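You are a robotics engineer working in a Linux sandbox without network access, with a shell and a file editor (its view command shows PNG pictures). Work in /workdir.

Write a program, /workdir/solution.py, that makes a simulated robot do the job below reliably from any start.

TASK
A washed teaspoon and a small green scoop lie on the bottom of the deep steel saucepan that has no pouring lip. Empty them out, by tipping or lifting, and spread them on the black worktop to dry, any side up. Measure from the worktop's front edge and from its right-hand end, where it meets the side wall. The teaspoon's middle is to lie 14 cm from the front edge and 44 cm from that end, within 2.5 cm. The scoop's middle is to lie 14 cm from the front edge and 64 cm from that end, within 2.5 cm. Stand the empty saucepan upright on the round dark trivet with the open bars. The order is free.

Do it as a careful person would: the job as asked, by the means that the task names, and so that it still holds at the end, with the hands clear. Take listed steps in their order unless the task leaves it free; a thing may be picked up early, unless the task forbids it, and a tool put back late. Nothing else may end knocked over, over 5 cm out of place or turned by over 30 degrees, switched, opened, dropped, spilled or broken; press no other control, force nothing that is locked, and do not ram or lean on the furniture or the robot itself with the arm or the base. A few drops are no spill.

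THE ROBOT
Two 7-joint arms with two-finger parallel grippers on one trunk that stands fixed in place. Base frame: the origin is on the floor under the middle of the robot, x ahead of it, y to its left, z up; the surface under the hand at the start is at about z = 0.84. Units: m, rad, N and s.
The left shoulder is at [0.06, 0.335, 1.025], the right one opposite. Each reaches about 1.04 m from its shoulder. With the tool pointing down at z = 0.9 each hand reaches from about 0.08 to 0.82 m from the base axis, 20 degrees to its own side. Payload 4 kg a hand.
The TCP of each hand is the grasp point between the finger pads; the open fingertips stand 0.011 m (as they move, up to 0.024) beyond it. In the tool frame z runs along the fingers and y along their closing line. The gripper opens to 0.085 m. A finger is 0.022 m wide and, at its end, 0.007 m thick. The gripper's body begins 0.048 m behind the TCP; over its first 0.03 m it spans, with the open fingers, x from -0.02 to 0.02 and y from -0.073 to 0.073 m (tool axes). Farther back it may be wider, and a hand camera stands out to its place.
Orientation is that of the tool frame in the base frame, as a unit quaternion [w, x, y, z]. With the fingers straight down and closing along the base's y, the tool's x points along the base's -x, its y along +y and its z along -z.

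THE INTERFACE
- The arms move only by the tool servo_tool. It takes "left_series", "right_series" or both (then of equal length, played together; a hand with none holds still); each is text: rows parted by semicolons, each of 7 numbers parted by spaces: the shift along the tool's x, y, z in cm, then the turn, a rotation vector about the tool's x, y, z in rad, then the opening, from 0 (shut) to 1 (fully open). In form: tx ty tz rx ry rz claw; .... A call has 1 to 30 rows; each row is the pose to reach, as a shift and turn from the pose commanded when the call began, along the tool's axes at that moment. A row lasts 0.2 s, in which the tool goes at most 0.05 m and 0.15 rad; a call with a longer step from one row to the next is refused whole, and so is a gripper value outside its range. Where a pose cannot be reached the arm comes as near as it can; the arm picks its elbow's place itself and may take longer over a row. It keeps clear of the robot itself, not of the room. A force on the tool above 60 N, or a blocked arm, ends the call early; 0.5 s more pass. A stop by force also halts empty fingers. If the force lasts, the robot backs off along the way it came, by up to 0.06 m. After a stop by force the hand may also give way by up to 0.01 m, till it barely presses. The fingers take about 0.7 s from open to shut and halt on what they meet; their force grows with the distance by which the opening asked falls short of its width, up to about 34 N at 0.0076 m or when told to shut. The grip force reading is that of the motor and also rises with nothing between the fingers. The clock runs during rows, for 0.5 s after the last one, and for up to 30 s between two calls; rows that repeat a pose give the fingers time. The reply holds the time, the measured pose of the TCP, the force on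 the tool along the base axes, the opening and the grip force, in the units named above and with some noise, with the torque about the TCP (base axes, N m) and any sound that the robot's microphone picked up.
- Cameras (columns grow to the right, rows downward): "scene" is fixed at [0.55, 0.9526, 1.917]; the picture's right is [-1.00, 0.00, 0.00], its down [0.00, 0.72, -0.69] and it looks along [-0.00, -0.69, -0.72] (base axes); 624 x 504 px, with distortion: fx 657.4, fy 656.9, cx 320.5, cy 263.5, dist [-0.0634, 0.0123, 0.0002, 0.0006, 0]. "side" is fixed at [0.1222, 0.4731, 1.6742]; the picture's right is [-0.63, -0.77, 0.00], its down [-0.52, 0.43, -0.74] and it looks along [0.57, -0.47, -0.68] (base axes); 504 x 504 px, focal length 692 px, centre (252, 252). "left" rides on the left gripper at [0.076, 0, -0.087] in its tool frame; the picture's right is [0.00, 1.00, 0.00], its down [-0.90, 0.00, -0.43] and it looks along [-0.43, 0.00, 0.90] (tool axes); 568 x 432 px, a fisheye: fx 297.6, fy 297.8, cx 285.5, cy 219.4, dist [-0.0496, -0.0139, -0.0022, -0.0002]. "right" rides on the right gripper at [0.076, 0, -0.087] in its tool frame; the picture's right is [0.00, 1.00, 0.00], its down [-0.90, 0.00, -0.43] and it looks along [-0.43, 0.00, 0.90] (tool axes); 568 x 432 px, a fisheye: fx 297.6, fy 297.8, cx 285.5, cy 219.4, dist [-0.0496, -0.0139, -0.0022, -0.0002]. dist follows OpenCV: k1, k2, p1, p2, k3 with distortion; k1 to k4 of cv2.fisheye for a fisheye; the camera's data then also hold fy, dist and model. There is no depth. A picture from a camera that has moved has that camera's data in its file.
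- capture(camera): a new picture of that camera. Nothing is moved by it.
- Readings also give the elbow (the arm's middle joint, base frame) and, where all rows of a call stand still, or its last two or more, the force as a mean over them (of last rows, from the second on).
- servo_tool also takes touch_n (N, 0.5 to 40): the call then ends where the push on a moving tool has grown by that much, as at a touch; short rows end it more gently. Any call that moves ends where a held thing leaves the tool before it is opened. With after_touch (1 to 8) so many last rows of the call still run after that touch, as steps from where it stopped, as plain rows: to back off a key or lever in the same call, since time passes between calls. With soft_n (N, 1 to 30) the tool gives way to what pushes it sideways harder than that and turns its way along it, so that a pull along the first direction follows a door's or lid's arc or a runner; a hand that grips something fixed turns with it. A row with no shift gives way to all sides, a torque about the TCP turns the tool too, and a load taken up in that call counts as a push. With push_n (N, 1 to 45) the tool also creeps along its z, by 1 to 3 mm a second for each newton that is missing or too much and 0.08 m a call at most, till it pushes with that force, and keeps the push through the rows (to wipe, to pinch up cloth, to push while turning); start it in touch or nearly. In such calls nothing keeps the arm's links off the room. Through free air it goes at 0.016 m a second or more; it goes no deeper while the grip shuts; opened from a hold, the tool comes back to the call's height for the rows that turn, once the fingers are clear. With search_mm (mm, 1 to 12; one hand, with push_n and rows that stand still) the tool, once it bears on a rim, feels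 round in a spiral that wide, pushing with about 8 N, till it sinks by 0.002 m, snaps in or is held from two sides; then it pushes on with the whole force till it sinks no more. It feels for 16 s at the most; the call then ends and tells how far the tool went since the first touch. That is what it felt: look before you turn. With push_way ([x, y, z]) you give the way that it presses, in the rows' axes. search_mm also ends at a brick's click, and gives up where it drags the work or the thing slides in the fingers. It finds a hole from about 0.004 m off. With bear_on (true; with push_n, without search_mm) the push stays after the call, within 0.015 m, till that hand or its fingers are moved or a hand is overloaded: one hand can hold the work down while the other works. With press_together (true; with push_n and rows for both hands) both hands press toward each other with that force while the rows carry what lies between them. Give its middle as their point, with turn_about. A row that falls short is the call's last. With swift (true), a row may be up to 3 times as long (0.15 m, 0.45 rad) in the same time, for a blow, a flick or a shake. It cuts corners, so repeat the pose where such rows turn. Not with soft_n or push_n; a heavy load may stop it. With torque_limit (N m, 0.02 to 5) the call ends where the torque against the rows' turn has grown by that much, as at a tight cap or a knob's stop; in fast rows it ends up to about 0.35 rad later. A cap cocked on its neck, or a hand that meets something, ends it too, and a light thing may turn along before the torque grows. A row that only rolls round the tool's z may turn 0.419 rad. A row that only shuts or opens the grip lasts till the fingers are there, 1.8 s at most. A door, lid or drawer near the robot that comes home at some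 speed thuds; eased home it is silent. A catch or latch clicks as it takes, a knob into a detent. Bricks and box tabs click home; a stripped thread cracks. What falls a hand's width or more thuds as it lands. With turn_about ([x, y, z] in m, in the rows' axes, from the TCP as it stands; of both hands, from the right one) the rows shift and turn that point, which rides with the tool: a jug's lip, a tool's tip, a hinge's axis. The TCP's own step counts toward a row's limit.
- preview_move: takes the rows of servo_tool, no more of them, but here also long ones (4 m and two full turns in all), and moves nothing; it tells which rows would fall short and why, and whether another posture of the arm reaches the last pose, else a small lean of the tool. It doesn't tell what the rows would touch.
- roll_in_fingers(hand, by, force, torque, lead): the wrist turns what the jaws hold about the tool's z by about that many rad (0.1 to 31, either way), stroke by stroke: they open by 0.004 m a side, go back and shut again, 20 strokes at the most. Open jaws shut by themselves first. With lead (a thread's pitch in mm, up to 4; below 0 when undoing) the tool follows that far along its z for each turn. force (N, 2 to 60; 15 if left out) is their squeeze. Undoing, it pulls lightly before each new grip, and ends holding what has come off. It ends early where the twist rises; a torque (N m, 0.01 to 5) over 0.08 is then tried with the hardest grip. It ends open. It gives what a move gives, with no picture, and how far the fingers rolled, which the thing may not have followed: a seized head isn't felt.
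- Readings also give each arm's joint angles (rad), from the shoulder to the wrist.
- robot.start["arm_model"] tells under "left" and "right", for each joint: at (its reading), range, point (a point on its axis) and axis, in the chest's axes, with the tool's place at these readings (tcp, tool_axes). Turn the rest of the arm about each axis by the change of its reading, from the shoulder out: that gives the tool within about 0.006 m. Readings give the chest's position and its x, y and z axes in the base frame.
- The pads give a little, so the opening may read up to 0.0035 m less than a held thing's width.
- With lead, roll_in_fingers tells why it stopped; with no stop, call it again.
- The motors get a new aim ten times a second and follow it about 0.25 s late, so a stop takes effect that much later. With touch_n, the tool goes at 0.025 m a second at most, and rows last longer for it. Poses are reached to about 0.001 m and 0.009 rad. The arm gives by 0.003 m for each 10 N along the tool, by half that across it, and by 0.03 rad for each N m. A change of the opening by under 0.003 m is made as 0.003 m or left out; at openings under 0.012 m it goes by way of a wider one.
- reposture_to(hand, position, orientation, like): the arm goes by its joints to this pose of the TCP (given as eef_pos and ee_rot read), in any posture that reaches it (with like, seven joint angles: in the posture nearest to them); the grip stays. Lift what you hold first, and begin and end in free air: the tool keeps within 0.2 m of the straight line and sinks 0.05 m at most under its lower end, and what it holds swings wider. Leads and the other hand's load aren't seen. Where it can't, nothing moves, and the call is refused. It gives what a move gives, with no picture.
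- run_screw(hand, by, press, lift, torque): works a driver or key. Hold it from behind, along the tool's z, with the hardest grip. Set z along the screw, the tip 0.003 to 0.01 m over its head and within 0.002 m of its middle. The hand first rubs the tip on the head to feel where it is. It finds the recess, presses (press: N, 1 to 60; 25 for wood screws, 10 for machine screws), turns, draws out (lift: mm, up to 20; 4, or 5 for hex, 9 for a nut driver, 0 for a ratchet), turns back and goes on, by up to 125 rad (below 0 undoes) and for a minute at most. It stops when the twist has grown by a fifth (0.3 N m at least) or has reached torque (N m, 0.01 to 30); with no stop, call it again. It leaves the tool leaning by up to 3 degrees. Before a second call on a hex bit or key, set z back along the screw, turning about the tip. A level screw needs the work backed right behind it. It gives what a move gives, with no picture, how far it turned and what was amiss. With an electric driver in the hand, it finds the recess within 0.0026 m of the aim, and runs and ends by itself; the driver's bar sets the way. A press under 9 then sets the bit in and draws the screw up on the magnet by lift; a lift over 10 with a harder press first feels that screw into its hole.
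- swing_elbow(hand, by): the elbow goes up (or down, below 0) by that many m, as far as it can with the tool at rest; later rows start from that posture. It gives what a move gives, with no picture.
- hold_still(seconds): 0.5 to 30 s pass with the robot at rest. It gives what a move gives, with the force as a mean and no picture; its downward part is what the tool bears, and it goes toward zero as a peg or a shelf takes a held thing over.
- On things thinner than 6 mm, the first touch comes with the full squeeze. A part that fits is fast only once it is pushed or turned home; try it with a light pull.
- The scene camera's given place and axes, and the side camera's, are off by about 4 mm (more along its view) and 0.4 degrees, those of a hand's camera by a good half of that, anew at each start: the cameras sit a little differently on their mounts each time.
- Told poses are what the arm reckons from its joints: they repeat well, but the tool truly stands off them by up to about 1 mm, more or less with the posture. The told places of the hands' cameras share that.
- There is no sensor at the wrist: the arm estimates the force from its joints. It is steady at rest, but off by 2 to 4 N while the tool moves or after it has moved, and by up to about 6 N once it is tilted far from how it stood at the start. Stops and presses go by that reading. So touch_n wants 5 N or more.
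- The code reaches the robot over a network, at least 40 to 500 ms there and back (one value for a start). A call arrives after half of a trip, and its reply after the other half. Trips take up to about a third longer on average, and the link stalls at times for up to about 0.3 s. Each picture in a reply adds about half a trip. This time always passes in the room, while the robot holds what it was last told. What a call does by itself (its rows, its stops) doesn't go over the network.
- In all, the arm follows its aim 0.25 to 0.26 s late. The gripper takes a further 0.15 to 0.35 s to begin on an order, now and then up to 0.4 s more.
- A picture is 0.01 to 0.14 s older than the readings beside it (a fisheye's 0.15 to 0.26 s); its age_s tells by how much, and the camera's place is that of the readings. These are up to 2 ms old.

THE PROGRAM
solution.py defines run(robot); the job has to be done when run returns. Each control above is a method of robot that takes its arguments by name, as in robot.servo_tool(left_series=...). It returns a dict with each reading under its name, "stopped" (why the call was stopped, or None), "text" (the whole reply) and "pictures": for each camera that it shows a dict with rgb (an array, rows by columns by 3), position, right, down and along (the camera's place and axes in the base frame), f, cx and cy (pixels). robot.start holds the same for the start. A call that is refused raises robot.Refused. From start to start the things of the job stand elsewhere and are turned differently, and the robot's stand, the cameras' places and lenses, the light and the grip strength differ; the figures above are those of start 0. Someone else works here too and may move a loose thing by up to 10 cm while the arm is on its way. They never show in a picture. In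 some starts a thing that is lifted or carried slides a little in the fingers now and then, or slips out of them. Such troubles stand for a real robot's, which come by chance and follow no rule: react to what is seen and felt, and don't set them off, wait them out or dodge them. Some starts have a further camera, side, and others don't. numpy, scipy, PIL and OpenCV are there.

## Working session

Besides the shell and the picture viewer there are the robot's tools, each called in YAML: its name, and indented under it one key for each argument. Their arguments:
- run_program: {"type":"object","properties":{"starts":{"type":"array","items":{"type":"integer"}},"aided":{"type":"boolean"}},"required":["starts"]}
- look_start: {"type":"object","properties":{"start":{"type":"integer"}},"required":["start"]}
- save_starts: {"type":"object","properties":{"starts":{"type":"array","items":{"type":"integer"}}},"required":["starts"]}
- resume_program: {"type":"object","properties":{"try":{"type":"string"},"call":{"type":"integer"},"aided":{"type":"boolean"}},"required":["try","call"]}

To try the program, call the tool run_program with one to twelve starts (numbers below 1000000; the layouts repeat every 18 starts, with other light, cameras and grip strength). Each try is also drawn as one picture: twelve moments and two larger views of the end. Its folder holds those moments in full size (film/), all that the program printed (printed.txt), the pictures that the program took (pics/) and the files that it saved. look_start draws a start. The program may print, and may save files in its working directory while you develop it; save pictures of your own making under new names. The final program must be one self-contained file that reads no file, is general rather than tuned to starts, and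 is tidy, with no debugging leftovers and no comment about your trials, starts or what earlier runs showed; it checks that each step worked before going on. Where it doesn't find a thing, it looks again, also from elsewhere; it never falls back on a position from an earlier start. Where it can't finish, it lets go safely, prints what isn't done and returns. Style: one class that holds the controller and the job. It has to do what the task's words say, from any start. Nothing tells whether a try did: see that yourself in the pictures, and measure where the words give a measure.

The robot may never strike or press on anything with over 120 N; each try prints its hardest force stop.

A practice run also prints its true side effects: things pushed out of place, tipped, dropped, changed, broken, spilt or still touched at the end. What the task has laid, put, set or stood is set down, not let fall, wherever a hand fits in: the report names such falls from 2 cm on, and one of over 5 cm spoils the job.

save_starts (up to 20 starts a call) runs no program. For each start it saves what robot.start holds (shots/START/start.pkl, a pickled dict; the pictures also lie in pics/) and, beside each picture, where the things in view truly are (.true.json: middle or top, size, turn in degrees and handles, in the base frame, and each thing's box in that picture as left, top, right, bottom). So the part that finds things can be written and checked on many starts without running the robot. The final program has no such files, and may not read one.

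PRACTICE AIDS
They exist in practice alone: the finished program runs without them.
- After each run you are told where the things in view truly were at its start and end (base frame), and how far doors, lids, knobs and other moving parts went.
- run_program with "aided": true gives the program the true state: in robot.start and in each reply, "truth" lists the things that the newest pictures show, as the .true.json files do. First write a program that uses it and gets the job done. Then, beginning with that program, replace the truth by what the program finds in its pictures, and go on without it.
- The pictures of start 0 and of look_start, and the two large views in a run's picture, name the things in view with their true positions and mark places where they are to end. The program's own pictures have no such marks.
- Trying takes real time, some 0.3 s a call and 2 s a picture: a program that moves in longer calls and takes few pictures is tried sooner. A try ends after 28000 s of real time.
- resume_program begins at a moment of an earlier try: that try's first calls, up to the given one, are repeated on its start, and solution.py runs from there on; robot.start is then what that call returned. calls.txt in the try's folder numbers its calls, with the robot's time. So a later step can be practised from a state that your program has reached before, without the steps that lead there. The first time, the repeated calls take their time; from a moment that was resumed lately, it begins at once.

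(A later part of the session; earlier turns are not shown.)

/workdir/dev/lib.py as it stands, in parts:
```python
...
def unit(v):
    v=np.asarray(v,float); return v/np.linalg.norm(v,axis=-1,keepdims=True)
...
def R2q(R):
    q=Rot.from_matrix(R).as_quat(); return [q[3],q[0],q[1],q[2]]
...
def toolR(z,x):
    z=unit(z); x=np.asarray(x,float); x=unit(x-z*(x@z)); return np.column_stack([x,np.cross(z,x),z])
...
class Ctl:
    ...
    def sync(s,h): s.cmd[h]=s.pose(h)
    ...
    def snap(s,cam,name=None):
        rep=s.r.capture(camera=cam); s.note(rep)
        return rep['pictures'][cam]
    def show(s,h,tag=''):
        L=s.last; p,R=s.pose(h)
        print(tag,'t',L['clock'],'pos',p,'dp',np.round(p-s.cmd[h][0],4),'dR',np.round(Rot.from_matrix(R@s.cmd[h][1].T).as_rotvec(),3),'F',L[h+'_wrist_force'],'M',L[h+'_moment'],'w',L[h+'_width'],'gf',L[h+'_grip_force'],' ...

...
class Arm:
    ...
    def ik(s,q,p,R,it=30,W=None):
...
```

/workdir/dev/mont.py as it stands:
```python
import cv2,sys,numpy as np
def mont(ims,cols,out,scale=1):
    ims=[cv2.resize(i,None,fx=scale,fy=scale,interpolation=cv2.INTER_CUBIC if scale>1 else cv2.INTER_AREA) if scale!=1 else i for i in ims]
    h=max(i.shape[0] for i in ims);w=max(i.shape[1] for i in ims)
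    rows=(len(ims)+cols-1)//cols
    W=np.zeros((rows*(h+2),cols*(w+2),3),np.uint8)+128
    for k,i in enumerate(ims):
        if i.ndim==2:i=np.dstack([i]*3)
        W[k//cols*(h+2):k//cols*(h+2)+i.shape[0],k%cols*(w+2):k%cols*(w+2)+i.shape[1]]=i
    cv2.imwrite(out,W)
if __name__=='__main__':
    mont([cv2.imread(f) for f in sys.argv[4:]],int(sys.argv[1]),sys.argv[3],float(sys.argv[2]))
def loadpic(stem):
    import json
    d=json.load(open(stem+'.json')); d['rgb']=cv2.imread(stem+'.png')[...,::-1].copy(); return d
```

resume_program:
  try: "006_start9"
  call: 90
  aided: true

```text
start 9: the program ran to its end; ended at 231 s after 88 calls; force stops 0; side effects: none; picture: runs/008_start9/film.png
truly, at the start (base frame, m): teaspoon middle [0.71, 0.15, 0.852], turned -90.0 degrees; black stone worktop top [0.69, 0.4, 0.84], turned -90.0 degrees; measuring scoop middle [0.66, 0.176, 0.854], turned -90.0 degrees; saucepan middle [0.773, 0.15, 0.889], turned 0.0 degrees; trivet middle [0.855, -0.224, 0.849], turned 66.0 degrees; kettle plug middle [0.476, -0.457, 1.028], turned 180.0 degrees; side wall socket switch middle [0.522, -0.467, 1.04], turned to 0.0 degrees (shut 0.0, open 10.0); dish cloth middle [0.453, -0.338, 0.843], its own corners [[0.369, -0.248, 0.843], [0.363, -0.417, 0.843], [0.532, -0.424, 0.844], [0.537, -0.255, 0.843]], 100% lying open; jar lid middle [0.645, 0.408, 0.943], turned -90.0 degrees; milk powder jar middle [0.645, 0.408, 0.894], turned -90.0 degrees; kettle base middle [0.62, -0.365, 0.852], turned -28.0 degrees; kettle cord middle [0.634, -0.459, 0.864]
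truly, at the end (base frame, m): teaspoon middle [0.489, -0.05, 0.847], turned -90.0 degrees; black stone worktop top [0.69, 0.4, 0.84], turned -90.0 degrees; measuring scoop middle [0.647, 0.113, 0.854], turned 127.0 degrees; saucepan middle [0.628, 0.103, 0.889], turned -143.0 degrees; trivet middle [0.855, -0.224, 0.849], turned 66.0 degrees; jar lid middle [0.645, 0.408, 0.943], turned -90.0 degrees; milk powder jar middle [0.645, 0.408, 0.894], turned -90.0 degrees; top drawer middle [0.627, 0.505, 0.726], slid to 0.0 (shut 0.0, open 0.567)
truly, parts that move: side wall socket switch turns from 0 (shut) to 10 (open) degrees: 0 at the start, 0 to 0 on the way, 0 at the end; top drawer slides from 0 (shut) to 567 (open) mm: 0 at the start, 0 to 0 on the way, 0 at the end; left food cupboard door turns from 0 (shut) to 108 (open) degrees: 0 at the start, 0 to 0 on the way, 0 at the end; second drawer slides from 0 (shut) to 567 (open) mm: 0 at the start, 0 to 0 on the way, 0 at the end
, 2.145, 0.059, -1.025, -0.11]
    open saucepan [0.615, 0.093, 0.885] -144.0 18 [0.781, 0.989] [[0.523, 0.024, 0.886]]
PITCH 40
pre t 195.4 pos [0.5802 0.0692 0.99  ] dp [ 0.0001 -0.0007  0.    ] dR [ 0.005 -0.004 -0.001] F [2.4, 0.1, 0.1] M [0.0, -0.07, 0.09] w 0.0507 gf 0.1 q [0.644, 0.461, -0.005, 1.857, 0.188, -0.054, -0.178]
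STOP stopped in row 13 (right hand): the force on the tool changed by as much as was asked; the commanded pose now lies on the row's line, as far along as the tool got [0.5808 0.0697 0.9236] [0.58011855 0.0698857  0.908     ]
touch t 202.5 pos [0.5808 0.0698 0.9237] dp [0.     0.0001 0.0001] dR [0. 0. 0.] F [3.0, 0.3, 1.7] M [-0.18, 0.25, 0.07] w 0.0507 gf 0.0 q [0.682, 0.585, 0.052, 1.922, 0.161, -0.241, -0.164]
    touch saucepan [0.625, 0.104, 0.889] -144.0 0 [0.84, 0.938] [[0.537, 0.039, 0.925]]
shut t 207.8 pos [0.5803 0.0698 0.9259] dp [-0.0005  0.      0.0002] dR [ 0.002 -0.006 -0.   ] F [2.3, 0.8, 0.8] M [-0.08, 0.19, 0.2] w 0.0203 gf 41.9 q [0.682, 0.581, 0.052, 1.925, 0.161, -0.244, -0.162]
    shut saucepan [0.627, 0.102, 0.889] -143.0 0 [0.84, 0.937] [[0.54, 0.036, 0.925]]
up20 t 212.6 pos [0.5815 0.0703 0.9459] dp [0.0007 0.0005 0.0002] dR [-0.005  0.01  -0.001] F [2.2, -1.1, -6.1] M [-0.37, 0.48, -0.1] w 0.0203 gf 42.2 q [0.668, 0.541, 0.031, 1.894, 0.169, -0.164, -0.168]
    up20 saucepan [0.627, 0.102, 0.907] -143.0 1 [0.854, 0.96] [[0.541, 0.036, 0.946]]
up50 t 217.2 pos [0.58   0.0688 0.9756] dp [-0.0008 -0.001  -0.0001] dR [ 0.004 -0.01  -0.002] F [3.1, -0.7, -6.9] M [-0.23, 0.46, 0.09] w 0.0203 gf 42.6 q [0.658, 0.485, 0.014, 1.876, 0.173, -0.098, -0.166]
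    up50 saucepan [0.626, 0.101, 0.937] -143.0 1 [0.886, 0.989] [[0.54, 0.035, 0.976]]
STOP stopped in row 20 (right hand): the force on the tool changed by as much as was asked; the commanded pose now lies on the row's line, as far along as the tool got [0.5812 0.0704 0.9258] [0.5808 0.0698 0.9207]
set t 224.4 pos [0.5813 0.0704 0.9258] dp [0.0001 0.     0.    ] dR [0. 0. 0.] F [1.0, 1.2, -1.0] M [-0.41, 0.24, -0.01] w 0.0203 gf 43.2 q [0.684, 0.585, 0.054, 1.936, 0.148, -0.276, -0.154]
    set saucepan [0.628, 0.103, 0.889] -143.0 0 [0.84, 0.938] [[0.541, 0.036, 0.925]]
open t 228.7 pos [0.5804 0.0704 0.9252] dp [-0.0009  0.     -0.0006] dR [-0.002  0.003  0.002] F [2.1, 1.4, 2.6] M [-0.27, 0.18, 0.01] w 0.0515 gf 0.1 q [0.682, 0.585, 0.052, 1.934, 0.15, -0.271, -0.154]
    open saucepan [0.628, 0.103, 0.889] -143.0 0 [0.839, 0.938] [[0.541, 0.036, 0.925]]
```

```bash
cd /workdir; grep -v -E "^(left_|right_|chest)" runs/$(ls runs | tail -1)/printed.txt | cut -c1-230; ls runs/$(ls runs | tail -1)/pics | grep -E "(left|right|side).png" | tr '\n' ' '
```

```text
roll t 118.4 pos [ 0.4499 -0.1407  1.1194] dp [-0.0001 -0.0007 -0.0006] dR [-0.004  0.005  0.002] F [1.6, -0.4, -0.5] M [0.01, 0.01, 0.06] w 0.085 gf 0.1 q [0.209, 0.316, -0.365, 1.265, 0.12, 1.587, 1.089]
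pre t 121.3 pos [0.513  0.0177 1.0495] dp [-0.0001  0.0001 -0.0005] dR [-0.002  0.003  0.003] F [1.2, -0.4, 1.1] M [-0.08, 0.12, -0.04] w 0.0511 gf 0.0 q [0.503, 0.305, -0.194, 1.627, 0.094, 0.696, -0.063]
PITCH 30
pre t 123.8 pos [0.5794 0.0699 0.989 ] dp [-0.0007  0.     -0.001 ] dR [-0.006  0.001  0.002] F [4.1, 0.3, 0.7] M [-0.09, 0.2, 0.24] w 0.0511 gf 0.0 q [0.726, 0.49, 0.11, 2.005, 0.145, -0.4, -0.157]
touch t 132.2 pos [0.5793 0.0689 0.9083] dp [-0.0008 -0.001   0.0003] dR [-0.009  0.008  0.004] F [0.9, 0.1, 3.5] M [-0.1, 0.25, 0.04] w 0.0511 gf 0.1 q [0.73, 0.672, 0.119, 2.058, 0.108, -0.627, -0.134]
    touch saucepan [0.613, 0.097, 0.887] -142.0 11 [0.804, 0.969] [[0.523, 0.028, 0.902]]
shut t 137.6 pos [0.5796 0.0691 0.91  ] dp [ 0.0003  0.0002 -0.0003] dR [ 0.007 -0.007  0.   ] F [2.8, 1.1, 4.5] M [-0.22, 0.24, 0.01] w 0.0207 gf 42.8 q [0.73, 0.674, 0.119, 2.063, 0.105, -0.642, -0.133]
    shut saucepan [0.616, 0.094, 0.887] -143.0 11 [0.803, 0.97] [[0.525, 0.025, 0.902]]
up20 t 141.8 pos [0.579  0.0692 0.9289] dp [-0.0003  0.0003 -0.0014] dR [ 0.002  0.003 -0.   ] F [3.5, -0.2, -5.2] M [-0.32, 0.59, 0.22] w 0.0207 gf 43.0 q [0.724, 0.625, 0.112, 2.054, 0.112, -0.585, -0.136]
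    up20 saucepan [0.615, 0.094, 0.906] -143.0 11 [0.822, 0.989] [[0.525, 0.025, 0.921]]
up50 t 145.9 pos [0.5792 0.0683 0.96  ] dp [-0.0001 -0.0006 -0.0003] dR [0. 0. 0.] F [2.9, 0.7, -5.7] M [-0.47, 0.37, -0.16] w 0.0207 gf 43.5 q [0.717, 0.552, 0.103, 2.037, 0.124, -0.494, -0.141]
    up50 saucepan [0.615, 0.094, 0.937] -143.0 11 [0.853, 1.02] [[0.525, 0.024, 0.952]]
STOP stopped in row 20 (right hand): the force on the tool changed by as much as was asked; the commanded pose now lies on the row's line, as far along as the tool got [0.5799 0.0696 0.9089] [0.5793 0.0689 0.9053]
set t 153.5 pos [0.5799 0.0696 0.909 ] dp [0.     0.     0.0001] dR [-0.001  0.003 -0.   ] F [3.9, 1.8, -0.2] M [-0.44, 0.54, 0.14] w 0.0207 gf 42.7 q [0.735, 0.684, 0.127, 2.07, 0.103, -0.677, -0.138]
    set saucepan [0.617, 0.095, 0.887] -143.0 12 [0.8, 0.973] [[0.526, 0.025, 0.9]]
open t 156.7 pos [0.5799 0.0696 0.9093] dp [0.     0.     0.0003] dR [-0.002  0.001 -0.001] F [3.6, 0.7, 3.1] M [-0.07, 0.36, 0.17] w 0.0511 gf 0.1 q [0.735, 0.682, 0.126, 2.068, 0.105, -0.667, -0.14]
    open saucepan [0.617, 0.095, 0.887] -143.0 12 [0.801, 0.972] [[0.526, 0.025, 0.901]]
PITCH 20
pre t 158.7 pos [0.5798 0.0696 0.9894] dp [-0.0003 -0.0003 -0.0006] dR [ 0.002 -0.004  0.001] F [4.1, 1.0, 0.4] M [-0.09, -0.02, 0.1] w 0.0511 gf 0.1 q [0.74, 0.574, 0.131, 2.124, 0.082, -0.782, -0.112]
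touch t 167.1 pos [0.5797 0.0701 0.9087] dp [-0.0004  0.0002  0.0007] dR [-0.002  0.002  0.003] F [1.3, -1.1, 4.0] M [-0.05, 0.19, 0.18] w 0.0511 gf 0.1 q [0.745, 0.785, 0.141, 2.142, 0.066, -1.005, -0.122]
    touch saucepan [0.61, 0.096, 0.885] -142.0 18 [0.781, 0.989] [[0.518, 0.026, 0.886]]
shut t 172.5 pos [0.5801 0.0692 0.9107] dp [ 0.0004 -0.0009  0.    ] dR [-0.003 -0.001  0.   ] F [0.8, -1.2, 3.5] M [-0.08, -0.14, -0.1] w 0.0211 gf 42.6 q [0.747, 0.78, 0.143, 2.143, 0.063, -1.0, -0.119]
    shut saucepan [0.614, 0.092, 0.885] -144.0 17 [0.783, 0.987] [[0.522, 0.023, 0.888]]
up20 t 177.3 pos [0.5797 0.0709 0.9299] dp [ 0.      0.0008 -0.0008] dR [0.004 0.003 0.001] F [4.0, 0.3, -5.5] M [-0.38, 0.47, 0.2] w 0.0211 gf 43.4 q [0.747, 0.728, 0.138, 2.142, 0.068, -0.944, -0.12]
    up20 saucepan [0.614, 0.094, 0.904] -144.0 17 [0.802, 1.006] [[0.522, 0.025, 0.908]]
up50 t 181.4 pos [0.5796 0.07   0.9602] dp [-0.0001 -0.0001 -0.0005] dR [0. 0. 0.] F [4.1, -0.1, -5.6] M [-0.26, 0.51, 0.13] w 0.0211 gf 43.5 q [0.744, 0.646, 0.136, 2.135, 0.079, -0.857, -0.119]
    up50 saucepan [0.614, 0.093, 0.935] -144.0 17 [0.833, 1.037] [[0.522, 0.024, 0.938]]
STOP stopped in row 20 (right hand): the force on the tool changed by as much as was asked; the commanded pose now lies on the row's line, as far along as the tool got [0.5802 0.0699 0.91  ] [0.5797 0.0701 0.9057]
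set t 188.8 pos [0.5801 0.0699 0.91  ] dp [-0.0001  0.      0.    ] dR [-0.001 -0.     0.002] F [4.1, 1.2, -1.9] M [-0.36, 0.34, 0.24] w 0.0211 gf 43.2 q [0.737, 0.796, 0.129, 2.147, 0.058, -1.038, -0.108]
    set saucepan [0.615, 0.093, 0.885] -144.0 18 [0.78, 0.989] [[0.523, 0.024, 0.886]]
open t 193.1 pos [0.5799 0.0699 0.9097] dp [-0.0002  0.     -0.0003] dR [-0.004  0.006 -0.001] F [2.1, -0.6, 2.8] M [-0.09, 0.1, 0.23] w 0.0507 gf 0.1 q [0.737, 0.791, 0.127, 2.145, 0.059, -1.025, -0.11]
    open saucepan [0.615, 0.093, 0.885] -144.0 18 [0.781, 0.989] [[0.523, 0.024, 0.886]]
PITCH 40
pre t 195.4 pos [0.5802 0.0692 0.99  ] dp [ 0.0001 -0.0007  0.    ] dR [ 0.005 -0.004 -0.001] F [2.4, 0.1, 0.1] M [0.0, -0.07, 0.09] w 0.0507 gf 0.1 q [0.644, 0.461, -0.005, 1.857, 0.188, -0.054, -0.178]
STOP stopped in row 13 (right hand): the force on the tool changed by as much as was asked; the commanded pose now lies on the row's line, as far along as the tool got [0.5808 0.0697 0.9236] [0.58011855 0.0698857  0.908     ]
touch t 202.5 pos [0.5808 0.0698 0.9237] dp [0.     0.0001 0.0001] dR [0. 0. 0.] F [3.0, 0.3, 1.7] M [-0.18, 0.25, 0.07] w 0.0507 gf 0.0 q [0.682, 0.585, 0.052, 1.922, 0.161, -0.241, -0.164]
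    touch saucepan [0.625, 0.104, 0.889] -144.0 0 [0.84, 0.938] [[0.537, 0.039, 0.925]]
shut t 207.8 pos [0.5803 0.0698 0.9259] dp [-0.0005  0.      0.0002] dR [ 0.002 -0.006 -0.   ] F [2.3, 0.8, 0.8] M [-0.08, 0.19, 0.2] w 0.0203 gf 41.9 q [0.682, 0.581, 0.052, 1.925, 0.161, -0.244, -0.162]
    shut saucepan [0.627, 0.102, 0.889] -143.0 0 [0.84, 0.937] [[0.54, 0.036, 0.925]]
up20 t 212.6 pos [0.5815 0.0703 0.9459] dp [0.0007 0.0005 0.0002] dR [-0.005  0.01  -0.001] F [2.2, -1.1, -6.1] M [-0.37, 0.48, -0.1] w 0.0203 gf 42.2 q [0.668, 0.541, 0.031, 1.894, 0.169, -0.164, -0.168]
    up20 saucepan [0.627, 0.102, 0.907] -143.0 1 [0.854, 0.96] [[0.541, 0.036, 0.946]]
up50 t 217.2 pos [0.58   0.0688 0.9756] dp [-0.0008 -0.001  -0.0001] dR [ 0.004 -0.01  -0.002] F [3.1, -0.7, -6.9] M [-0.23, 0.46, 0.09] w 0.0203 gf 42.6 q [0.658, 0.485, 0.014, 1.876, 0.173, -0.098, -0.166]
    up50 saucepan [0.626, 0.101, 0.937] -143.0 1 [0.886, 0.989] [[0.54, 0.035, 0.976]]
STOP stopped in row 20 (right hand): the force on the tool changed by as much as was asked; the commanded pose now lies on the row's line, as far along as the tool got [0.5812 0.0704 0.9258] [0.5808 0.0698 0.9207]
set t 224.4 pos [0.5813 0.0704 0.9258] dp [0.0001 0.     0.    ] dR [0. 0. 0.] F [1.0, 1.2, -1.0] M [-0.41, 0.24, -0.01] w 0.0203 gf 43.2 q [0.684, 0.585, 0.054, 1.936, 0.148, -0.276, -0.154]
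    set saucepan [0.628, 0.103, 0.889] -143.0 0 [0.84, 0.938] [[0.541, 0.036, 0.925]]
open t 228.7 pos [0.5804 0.0704 0.9252] dp [-0.0009  0.     -0.0006] dR [-0.002  0.003  0.002] F [2.1, 1.4, 2.6] M [-0.27, 0.18, 0.01] w 0.0515 gf 0.1 q [0.682, 0.585, 0.052, 1.934, 0.15, -0.271, -0.154]
    open saucepan [0.628, 0.103, 0.889] -143.0 0 [0.839, 0.938] [[0.541, 0.036, 0.925]]
115_right.png 117_right.png 119_right.png 124_right.png 125_side.png 130_right.png 137_right.png 138_side.png 146_right.png 148_right.png 153_right.png 154_side.png 159_right.png 166_right.png 167_side.png 175_right.png 177_right.png 181_right.png 182_side.png 187_right.png 194_right.png 195_side.png 
```

```bash
cd /workdir; cat > dev/e6.py <<'E'
def run(robot):
    c=Ctl(robot); Z=np.array([0,0,1.])
    A={h:Arm(robot.start,h) for h in('left','right')}
    def go(h,p,R,q3=0,q7=0):
        p=np.array(p,float); w=p-0.31*R[:,2]-A[h].pt[1]
        q=np.array([np.arctan2(w[1],w[0])*A[h].ax[0][2],0.5,q3,1.4,0,1.0,q7])
        q,e=A[h].ik(q,p,R,80,[1,1,0.1,1,1,1,1]); t=c.last['clock']
        try:
            c.last=robot.reposture_to(hand=h,position=p.tolist(),orientation=[float(x) for x in R2q(R)],like=q.tolist())
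        except robot.Refused as x: print('REFUSED',x,np.round(q,2)); return
        c.cmd[h]=(p,R); print('want',np.round(q,3),e,'dt',c.last['clock']-t,c.last['stopped']); c.show(h); c.sync(h)
        print([l for l in c.last['text'].split('\n') if not l.startswith(('left_','right_','chest'))])
    def camat(h,pos,target,q7=0):
        a=unit(np.array(target)-pos); side=unit(np.cross(Z,np.array(target)-A[h].pt[1])) if a[2]<-0.98 else unit(np.cross(Z,a))
        y=-side; y=unit(y-a*(y@a)); d=np.cross(a,y)
        Rc=np.column_stack([y,d,a]); Rt=np.column_stack([[0,1,0],[-0.9035,0,-0.4286],[-0.4286,0,0.9035]])
        R=Rc@Rt.T; go(h,np.array(pos)-R@[0.076,0,-0.087],R,0,q7); c.snap(h)
    go('right',[0.36,-0.30,1.15],toolR(-Z,[1,0,0]))
    camat('left',[0.69,0.15,1.14],[0.69,0.15,0.84])
    camat('left',[0.62,0.15,1.12],[0.69,0.15,0.84])
    camat('left',[0.45,0.2,1.25],[0.45,0.2,0.84])
    go('left',[0.33,0.45,1.15],toolR(-Z,[1,0,0])); c.snap('scene'); c.snap('side')
    camat('right',[0.45,-0.2,1.25],[0.45,-0.2,0.84])
    camat('right',[0.65,-0.2,1.22],[0.75,-0.2,0.84])
    camat('right',[0.75,-0.16,1.14],[0.85,-0.16,0.84])
    camat('right',[0.72,-0.10,1.08],[0.83,0.15,0.88])
    camat('right',[0.6,0.0,1.1],[0.83,0.15,0.88])
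    go('right',[0.36,-0.30,1.15],toolR(-Z,[1,0,0]))
E
cat dev/lib.py dev/e6.py > solution.py
```

```text
(no output)
```

run_program:
  starts: [0,11]
  aided: true

```text
start 0: the program ran to its end; ended at 62 s after 21 calls; force stops 0; side effects: none; picture: runs/009_start0/film.png
truly, at the start (base frame, m): teaspoon middle [0.71, 0.15, 0.852], turned -90.0 degrees; black stone worktop top [0.69, 0.4, 0.84], turned -90.0 degrees; measuring scoop middle [0.66, 0.176, 0.854], turned -90.0 degrees; saucepan middle [0.773, 0.15, 0.889], turned 0.0 degrees; trivet middle [0.91, -0.054, 0.849], turned 1.0 degrees; jar lid middle [0.645, 0.408, 0.943], turned -90.0 degrees; kettle plug middle [0.476, -0.457, 1.028], turned 180.0 degrees; milk powder jar middle [0.645, 0.408, 0.894], turned -90.0 degrees; dish cloth middle [0.453, -0.338, 0.843], its own corners [[0.369, -0.248, 0.843], [0.363, -0.417, 0.843], [0.532, -0.424, 0.844], [0.537, -0.255, 0.843]], 100% lying open; side wall socket switch middle [0.522, -0.467, 1.04], turned to 0.0 degrees (shut 0.0, open 10.0)
truly, at the end (base frame, m): teaspoon middle [0.71, 0.15, 0.852], turned -90.0 degrees; black stone worktop top [0.69, 0.4, 0.84], turned -90.0 degrees; measuring scoop middle [0.66, 0.176, 0.854], turned -90.0 degrees; saucepan middle [0.773, 0.15, 0.889], turned 0.0 degrees; trivet middle [0.91, -0.054, 0.849], turned 1.0 degrees; kettle plug middle [0.476, -0.457, 1.028], turned 180.0 degrees; side wall socket switch middle [0.522, -0.467, 1.04], turned to 0.0 degrees (shut 0.0, open 10.0); dish cloth middle [0.453, -0.338, 0.843], its own corners [[0.369, -0.248, 0.843], [0.363, -0.417, 0.843], [0.532, -0.424, 0.844], [0.537, -0.255, 0.843]], 100% lying open; jar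 lid middle [0.645, 0.408, 0.943], turned -90.0 degrees; kettle base middle [0.62, -0.365, 0.852], turned -28.0 degrees; milk powder jar middle [0.645, 0.408, 0.894], turned -90.0 degrees; kettle cord middle [0.634, -0.459, 0.864]
truly, parts that move: side wall socket switch turns from 0 (shut) to 10 (open) degrees: 0 at the start, 0 to 0 on the way, 0 at the end
25.2 pos [0.4201 0.2105 1.1389] dp [-0.0003  0.0002  0.0001] dR [0.003 0.001 0.003] F [0.7, 0.5, 0.7] M [-0.23, 0.19, 0.01] w 0.0851 gf 0.2 q [0.325, -0.159, 0.01, 1.798, -0.005, 1.061, 0.019]
['clock: 25.2']
want [-4.400e-01 -4.400e-02 -1.600e-02  1.569e+00 -1.000e-03  1.616e+00
  4.240e-01] 2.3524095211779894e-06 dt 2.900000000000002 None
 t 28.1 pos [0.3294 0.4497 1.1503] dp [-0.0006 -0.0003  0.0003] dR [-0.002 -0.004 -0.002] F [0.3, -0.9, -0.3] M [0.08, -0.13, -0.03] w 0.0851 gf 0.1 q [-0.351, -0.051, 0.07, 1.574, 0.0, 1.614, 0.422]
['clock: 28.1']
want [ 3.060e-01 -1.580e-01 -1.000e-03  1.799e+00 -1.400e-02  1.058e+00
  3.200e-02] 7.59728172239349e-06 dt 3.0 None
 t 31.1 pos [ 0.4205 -0.2096  1.1389] dp [0.0001 0.0007 0.0001] dR [-0.002  0.005  0.001] F [-3.0, -2.5, -1.7] M [0.04, -0.47, 0.02] w 0.0851 gf 0.0 q [0.323, -0.155, 0.01, 1.794, -0.009, 1.065, 0.024]
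['clock: 31.1']
want [ 0.349  0.26   0.038  1.601  0.328  0.631 -0.516] 3.401512262413142e-07 dt 2.6999999999999957 None
 t 33.8 pos [ 0.6485 -0.1997  1.1038] dp [ 0.0006  0.0003 -0.0007] dR [ 0.001 -0.     0.004] F [-2.9, -0.7, -0.7] M [-0.15, -0.46, -0.09] w 0.0851 gf 0.1 q [0.346, 0.26, 0.04, 1.602, 0.316, 0.627, -0.501]
['clock: 33.8']
want [ 0.387  0.563  0.082  1.442  0.445  0.443 -0.67 ] 1.5930166520025916e-05 dt 2.0 None
 t 35.8 pos [ 0.756  -0.1598  1.024 ] dp [ 0.0006  0.0002 -0.0006] dR [0.002 0.002 0.001] F [-2.4, -0.9, -2.1] M [-0.03, -0.46, -0.01] w 0.0851 gf 0.1 q [0.393, 0.565, 0.093, 1.442, 0.424, 0.44, -0.651]
['clock: 35.8']
want [-0.102  0.974 -0.241  1.392 -1.626  0.981  2.371] 4.907313917266247e-06 dt 9.800000000000004 None
 t 45.6 pos [ 0.7489 -0.0347  0.9891] dp [0.0002 0.0002 0.0001] dR [-0.005 -0.003  0.003] F [-2.3, 0.9, -3.6] M [0.02, -0.21, -0.2] w 0.0851 gf 0.1 q [-0.108, 0.976, -0.255, 1.388, -1.611, 0.972, 2.368]
['clock: 45.6']
want [ 0.455  0.663 -0.102  2.013  0.035 -0.868  0.048] 1.7283056191841363e-06 dt 8.299999999999997 None
 t 53.9 pos [0.656  0.0368 1.0057] dp [-0.0002  0.0001 -0.0003] dR [-0.    -0.001 -0.002] F [-1.1, -1.6, -3.9] M [0.0, -0.51, 0.1] w 0.0851 gf 0.1 q [0.44, 0.667, -0.126, 2.014, 0.023, -0.871, 0.068]
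['clock: 53.9']
want [ 0.098 -0.03   0.003  1.556  0.     1.615 -0.095] 1.777470850283791e-06 dt 8.200000000000003 None
 t 62.1 pos [ 0.36   -0.3003  1.1502] dp [ 0.     -0.0003  0.0002] dR [-0.002 -0.006  0.004] F [0.1, 1.1, -1.5] M [-0.24, 0.11, -0.08] w 0.0851 gf 0.1 q [0.138, -0.035, 0.038, 1.559, 0.005, 1.611, -0.096]
['clock: 62.1']

start 11: the program ran to its end; ended at 61 s after 21 calls; force stops 0; side effects: none; picture: runs/009_start11/film.png
truly, at the start (base frame, m): teaspoon middle [0.71, 0.15, 0.852], turned -90.0 degrees; black stone worktop top [0.69, 0.4, 0.84], turned -90.0 degrees; measuring scoop middle [0.66, 0.176, 0.854], turned -90.0 degrees; saucepan middle [0.773, 0.15, 0.889], turned 0.0 degrees; trivet middle [0.883, -0.148, 0.849], turned 148.0 degrees; kettle plug middle [0.476, -0.457, 1.028], turned 180.0 degrees; dish cloth middle [0.453, -0.338, 0.843], its own corners [[0.369, -0.248, 0.843], [0.363, -0.417, 0.843], [0.532, -0.424, 0.844], [0.537, -0.255, 0.843]], 100% lying open; side wall socket switch middle [0.522, -0.467, 1.04], turned to 0.0 degrees (shut 0.0, open 10.0); kettle base middle [0.62, -0.365, 0.852], turned -28.0 degrees; kettle cord middle [0.634, -0.459, 0.864]
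truly, at the end (base frame, m): teaspoon middle [0.71, 0.15, 0.852], turned -90.0 degrees; black stone worktop top [0.69, 0.4, 0.84], turned -90.0 degrees; measuring scoop middle [0.66, 0.176, 0.854], turned -90.0 degrees; saucepan middle [0.773, 0.15, 0.889], turned 0.0 degrees; trivet middle [0.883, -0.148, 0.849], turned 148.0 degrees; kettle plug middle [0.476, -0.457, 1.028], turned 180.0 degrees; side wall socket switch middle [0.522, -0.467, 1.04], turned to 0.0 degrees (shut 0.0, open 10.0); dish cloth middle [0.453, -0.338, 0.843], its own corners [[0.369, -0.248, 0.843], [0.363, -0.417, 0.843], [0.532, -0.424, 0.844], [0.537, -0.255, 0.843]], 100% lying open; jar lid middle [0.645, 0.408, 0.943], turned -90.0 degrees; kettle base middle [0.62, -0.365, 0.852], turned -28.0 degrees; milk powder jar middle [0.645, 0.408, 0.894], turned -90.0 degrees; kettle cord middle [0.634, -0.459, 0.864]
truly, parts that move: side wall socket switch turns from 0 (shut) to 10 (open) degrees: 0 at the start, 0 to 0 on the way, 0 at the end
   1.1385] dp [-0.0007 -0.0003 -0.0003] dR [ 0.002 -0.005  0.002] F [1.3, 0.0, -1.1] M [0.08, -0.03, -0.23] w 0.0853 gf 0.0 q [0.325, -0.162, 0.01, 1.805, -0.005, 1.052, 0.021]
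['clock: 24.6']
want [-4.410e-01 -4.400e-02 -1.600e-02  1.569e+00 -1.000e-03  1.617e+00
  4.250e-01] 2.3949581777760187e-06 dt 2.8999999999999986 None
 t 27.5 pos [0.3296 0.45   1.15  ] dp [-0.0004  0.      0.    ] dR [-0.002 -0.006 -0.004] F [0.7, -1.2, -0.1] M [0.42, -0.18, -0.07] w 0.0853 gf 0.0 q [-0.4, -0.049, 0.026, 1.574, -0.003, 1.613, 0.428]
['clock: 27.5']
want [ 3.070e-01 -1.590e-01 -1.000e-03  1.799e+00 -1.300e-02  1.058e+00
  2.900e-02] 7.66106019334245e-06 dt 2.8000000000000007 None
 t 30.3 pos [ 0.4202 -0.2101  1.1389] dp [-0.0002  0.0002  0.0001] dR [ 0.    -0.001 -0.004] F [0.6, 2.1, -2.1] M [-0.41, 0.08, -0.1] w 0.0853 gf 0.1 q [0.295, -0.159, -0.014, 1.798, -0.012, 1.059, 0.026]
['clock: 30.3']
want [ 0.349  0.26   0.038  1.602  0.329  0.631 -0.517] 3.452332102693578e-07 dt 2.599999999999998 None
 t 32.9 pos [ 0.6478 -0.2004  1.1042] dp [-0.0001 -0.0004 -0.0003] dR [0.001 0.002 0.003] F [1.9, 1.6, -1.2] M [-0.12, 0.18, -0.18] w 0.0853 gf 0.1 q [0.328, 0.26, 0.014, 1.6, 0.333, 0.634, -0.517]
['clock: 32.9']
want [ 0.388  0.563  0.082  1.443  0.445  0.442 -0.67 ] 1.5667943188764142e-05 dt 2.0 None
 t 34.9 pos [ 0.7556 -0.1594  1.0249] dp [0.0002 0.0006 0.0003] dR [ 0.002 -0.002  0.001] F [0.6, 1.5, -1.9] M [-0.1, -0.09, -0.17] w 0.0853 gf 0.0 q [0.405, 0.564, 0.108, 1.443, 0.417, 0.436, -0.651]
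['clock: 34.9']
want [-0.101  0.974 -0.241  1.392 -1.627  0.981  2.371] 4.9500207912242195e-06 dt 9.700000000000003 None
 t 44.6 pos [ 0.7486 -0.0347  0.9885] dp [-0.0001  0.0002 -0.0005] dR [-0.002  0.003  0.   ] F [-2.0, 3.8, -2.3] M [0.04, 0.07, -0.49] w 0.0853 gf 0.1 q [-0.115, 0.977, -0.265, 1.389, -1.607, 0.965, 2.367]
['clock: 44.6']
want [ 0.456  0.663 -0.102  2.013  0.034 -0.869  0.049] 1.744358215276543e-06 dt 8.199999999999996 None
 t 52.8 pos [0.6561 0.0369 1.0059] dp [-0.0001  0.0002 -0.0001] dR [-0.005  0.004 -0.004] F [-1.5, 2.9, -1.4] M [0.12, -0.06, -0.48] w 0.0853 gf 0.0 q [0.442, 0.663, -0.127, 2.011, 0.017, -0.86, 0.073]
['clock: 52.8']
want [ 0.099 -0.03   0.004  1.556  0.     1.616 -0.096] 1.7998097325833129e-06 dt 8.200000000000003 None
 t 61.0 pos [ 0.3603 -0.3001  1.1496] dp [ 0.0003 -0.0001 -0.0004] dR [ 0.    -0.002 -0.004] F [0.8, 2.5, -0.8] M [-0.41, 0.3, -0.07] w 0.0853 gf 0.0 q [0.133, -0.031, 0.035, 1.557, 0.002, 1.614, -0.101]
['clock: 61.0']
```

```bash
cd /workdir; grep -v -E "^(left_|right_|chest)" runs/$(ls runs | tail -1)/printed.txt | cut -c1-230; ls runs/$(ls runs | tail -1)/pics | grep -E "png" | tr '\n' ' '; ls runs
```

```text
want [ 0.099 -0.03   0.004  1.556  0.     1.616 -0.096] 1.7998097325833129e-06 dt 8.6 None
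 t 8.6 pos [ 0.3598 -0.2996  1.1499] dp [-0.0002  0.0004 -0.0001] dR [-0.002  0.     0.   ] F [-1.1, 2.3, -0.7] M [-0.29, -0.07, -0.02] w 0.0853 gf 0.1 q [-0.154, -0.024, -0.241, 1.55, -0.003, 1.616, -0.089]
['clock: 8.6']
want [ 2.720e-01  4.690e-01 -1.000e-03  1.397e+00 -8.000e-03  8.320e-01
  1.700e-02] 5.0769037647526204e-05 dt 8.200000000000001 None
 t 16.8 pos [0.6603 0.1591 1.0286] dp [ 0.0004  0.0002 -0.0002] dR [-0.001  0.003 -0.   ] F [0.5, 0.9, 0.7] M [-0.29, 0.03, 0.18] w 0.0853 gf 0.1 q [0.271, 0.471, 0.0, 1.393, -0.01, 0.838, 0.021]
['clock: 16.8']
want [ 0.535  0.344  0.099  1.825  0.649  0.418 -0.978] 7.028032254274841e-06 dt 3.8999999999999986 None
 t 20.7 pos [0.6167 0.1501 1.0048] dp [0.0002 0.0001 0.0003] dR [ 0.001  0.    -0.002] F [1.8, 0.7, 0.4] M [-0.02, 0.3, 0.02] w 0.0853 gf 0.0 q [0.545, 0.344, 0.112, 1.824, 0.635, 0.415, -0.963]
['clock: 20.7']
want [ 3.060e-01 -1.590e-01 -1.000e-03  1.799e+00 -1.400e-02  1.059e+00
  3.100e-02] 7.738124209843988e-06 dt 3.900000000000002 None
 t 24.6 pos [0.4197 0.21   1.1385] dp [-0.0007 -0.0003 -0.0003] dR [ 0.002 -0.005  0.002] F [1.3, 0.0, -1.1] M [0.08, -0.03, -0.23] w 0.0853 gf 0.0 q [0.325, -0.162, 0.01, 1.805, -0.005, 1.052, 0.021]
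['clock: 24.6']
want [-4.410e-01 -4.400e-02 -1.600e-02  1.569e+00 -1.000e-03  1.617e+00
  4.250e-01] 2.3949581777760187e-06 dt 2.8999999999999986 None
 t 27.5 pos [0.3296 0.45   1.15  ] dp [-0.0004  0.      0.    ] dR [-0.002 -0.006 -0.004] F [0.7, -1.2, -0.1] M [0.42, -0.18, -0.07] w 0.0853 gf 0.0 q [-0.4, -0.049, 0.026, 1.574, -0.003, 1.613, 0.428]
['clock: 27.5']
want [ 3.070e-01 -1.590e-01 -1.000e-03  1.799e+00 -1.300e-02  1.058e+00
  2.900e-02] 7.66106019334245e-06 dt 2.8000000000000007 None
 t 30.3 pos [ 0.4202 -0.2101  1.1389] dp [-0.0002  0.0002  0.0001] dR [ 0.    -0.001 -0.004] F [0.6, 2.1, -2.1] M [-0.41, 0.08, -0.1] w 0.0853 gf 0.1 q [0.295, -0.159, -0.014, 1.798, -0.012, 1.059, 0.026]
['clock: 30.3']
want [ 0.349  0.26   0.038  1.602  0.329  0.631 -0.517] 3.452332102693578e-07 dt 2.599999999999998 None
 t 32.9 pos [ 0.6478 -0.2004  1.1042] dp [-0.0001 -0.0004 -0.0003] dR [0.001 0.002 0.003] F [1.9, 1.6, -1.2] M [-0.12, 0.18, -0.18] w 0.0853 gf 0.1 q [0.328, 0.26, 0.014, 1.6, 0.333, 0.634, -0.517]
['clock: 32.9']
want [ 0.388  0.563  0.082  1.443  0.445  0.442 -0.67 ] 1.5667943188764142e-05 dt 2.0 None
 t 34.9 pos [ 0.7556 -0.1594  1.0249] dp [0.0002 0.0006 0.0003] dR [ 0.002 -0.002  0.001] F [0.6, 1.5, -1.9] M [-0.1, -0.09, -0.17] w 0.0853 gf 0.0 q [0.405, 0.564, 0.108, 1.443, 0.417, 0.436, -0.651]
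['clock: 34.9']
want [-0.101  0.974 -0.241  1.392 -1.627  0.981  2.371] 4.9500207912242195e-06 dt 9.700000000000003 None
 t 44.6 pos [ 0.7486 -0.0347  0.9885] dp [-0.0001  0.0002 -0.0005] dR [-0.002  0.003  0.   ] F [-2.0, 3.8, -2.3] M [0.04, 0.07, -0.49] w 0.0853 gf 0.1 q [-0.115, 0.977, -0.265, 1.389, -1.607, 0.965, 2.367]
['clock: 44.6']
want [ 0.456  0.663 -0.102  2.013  0.034 -0.869  0.049] 1.744358215276543e-06 dt 8.199999999999996 None
 t 52.8 pos [0.6561 0.0369 1.0059] dp [-0.0001  0.0002 -0.0001] dR [-0.005  0.004 -0.004] F [-1.5, 2.9, -1.4] M [0.12, -0.06, -0.48] w 0.0853 gf 0.0 q [0.442, 0.663, -0.127, 2.011, 0.017, -0.86, 0.073]
['clock: 52.8']
want [ 0.099 -0.03   0.004  1.556  0.     1.616 -0.096] 1.7998097325833129e-06 dt 8.200000000000003 None
 t 61.0 pos [ 0.3603 -0.3001  1.1496] dp [ 0.0003 -0.0001 -0.0004] dR [ 0.    -0.002 -0.004] F [0.8, 2.5, -0.8] M [-0.41, 0.3, -0.07] w 0.0853 gf 0.0 q [0.133, -0.031, 0.035, 1.557, 0.002, 1.614, -0.101]
['clock: 61.0']
000_left.png 000_right.png 000_scene.png 000_side.png 005_left.png 007_left.png 010_left.png 012_scene.png 013_side.png 015_right.png 018_right.png 020_right.png 023_right.png 026_right.png 002_start16
004_start9
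005_start9
006_start9
007_start9
008_start9
009_start0
009_start11
```

```bash
cd /workdir/runs/; python3 ../dev/mont.py 4 0.82 /tmp/a.png 009_start0/pics/0{05_left,07_left,10_left,15_right,18_right,20_right,23_right,26_right}.png 009_start11/pics/0{05_left,10_left,15_right,20_right}.png
```

```text
(no output)
```

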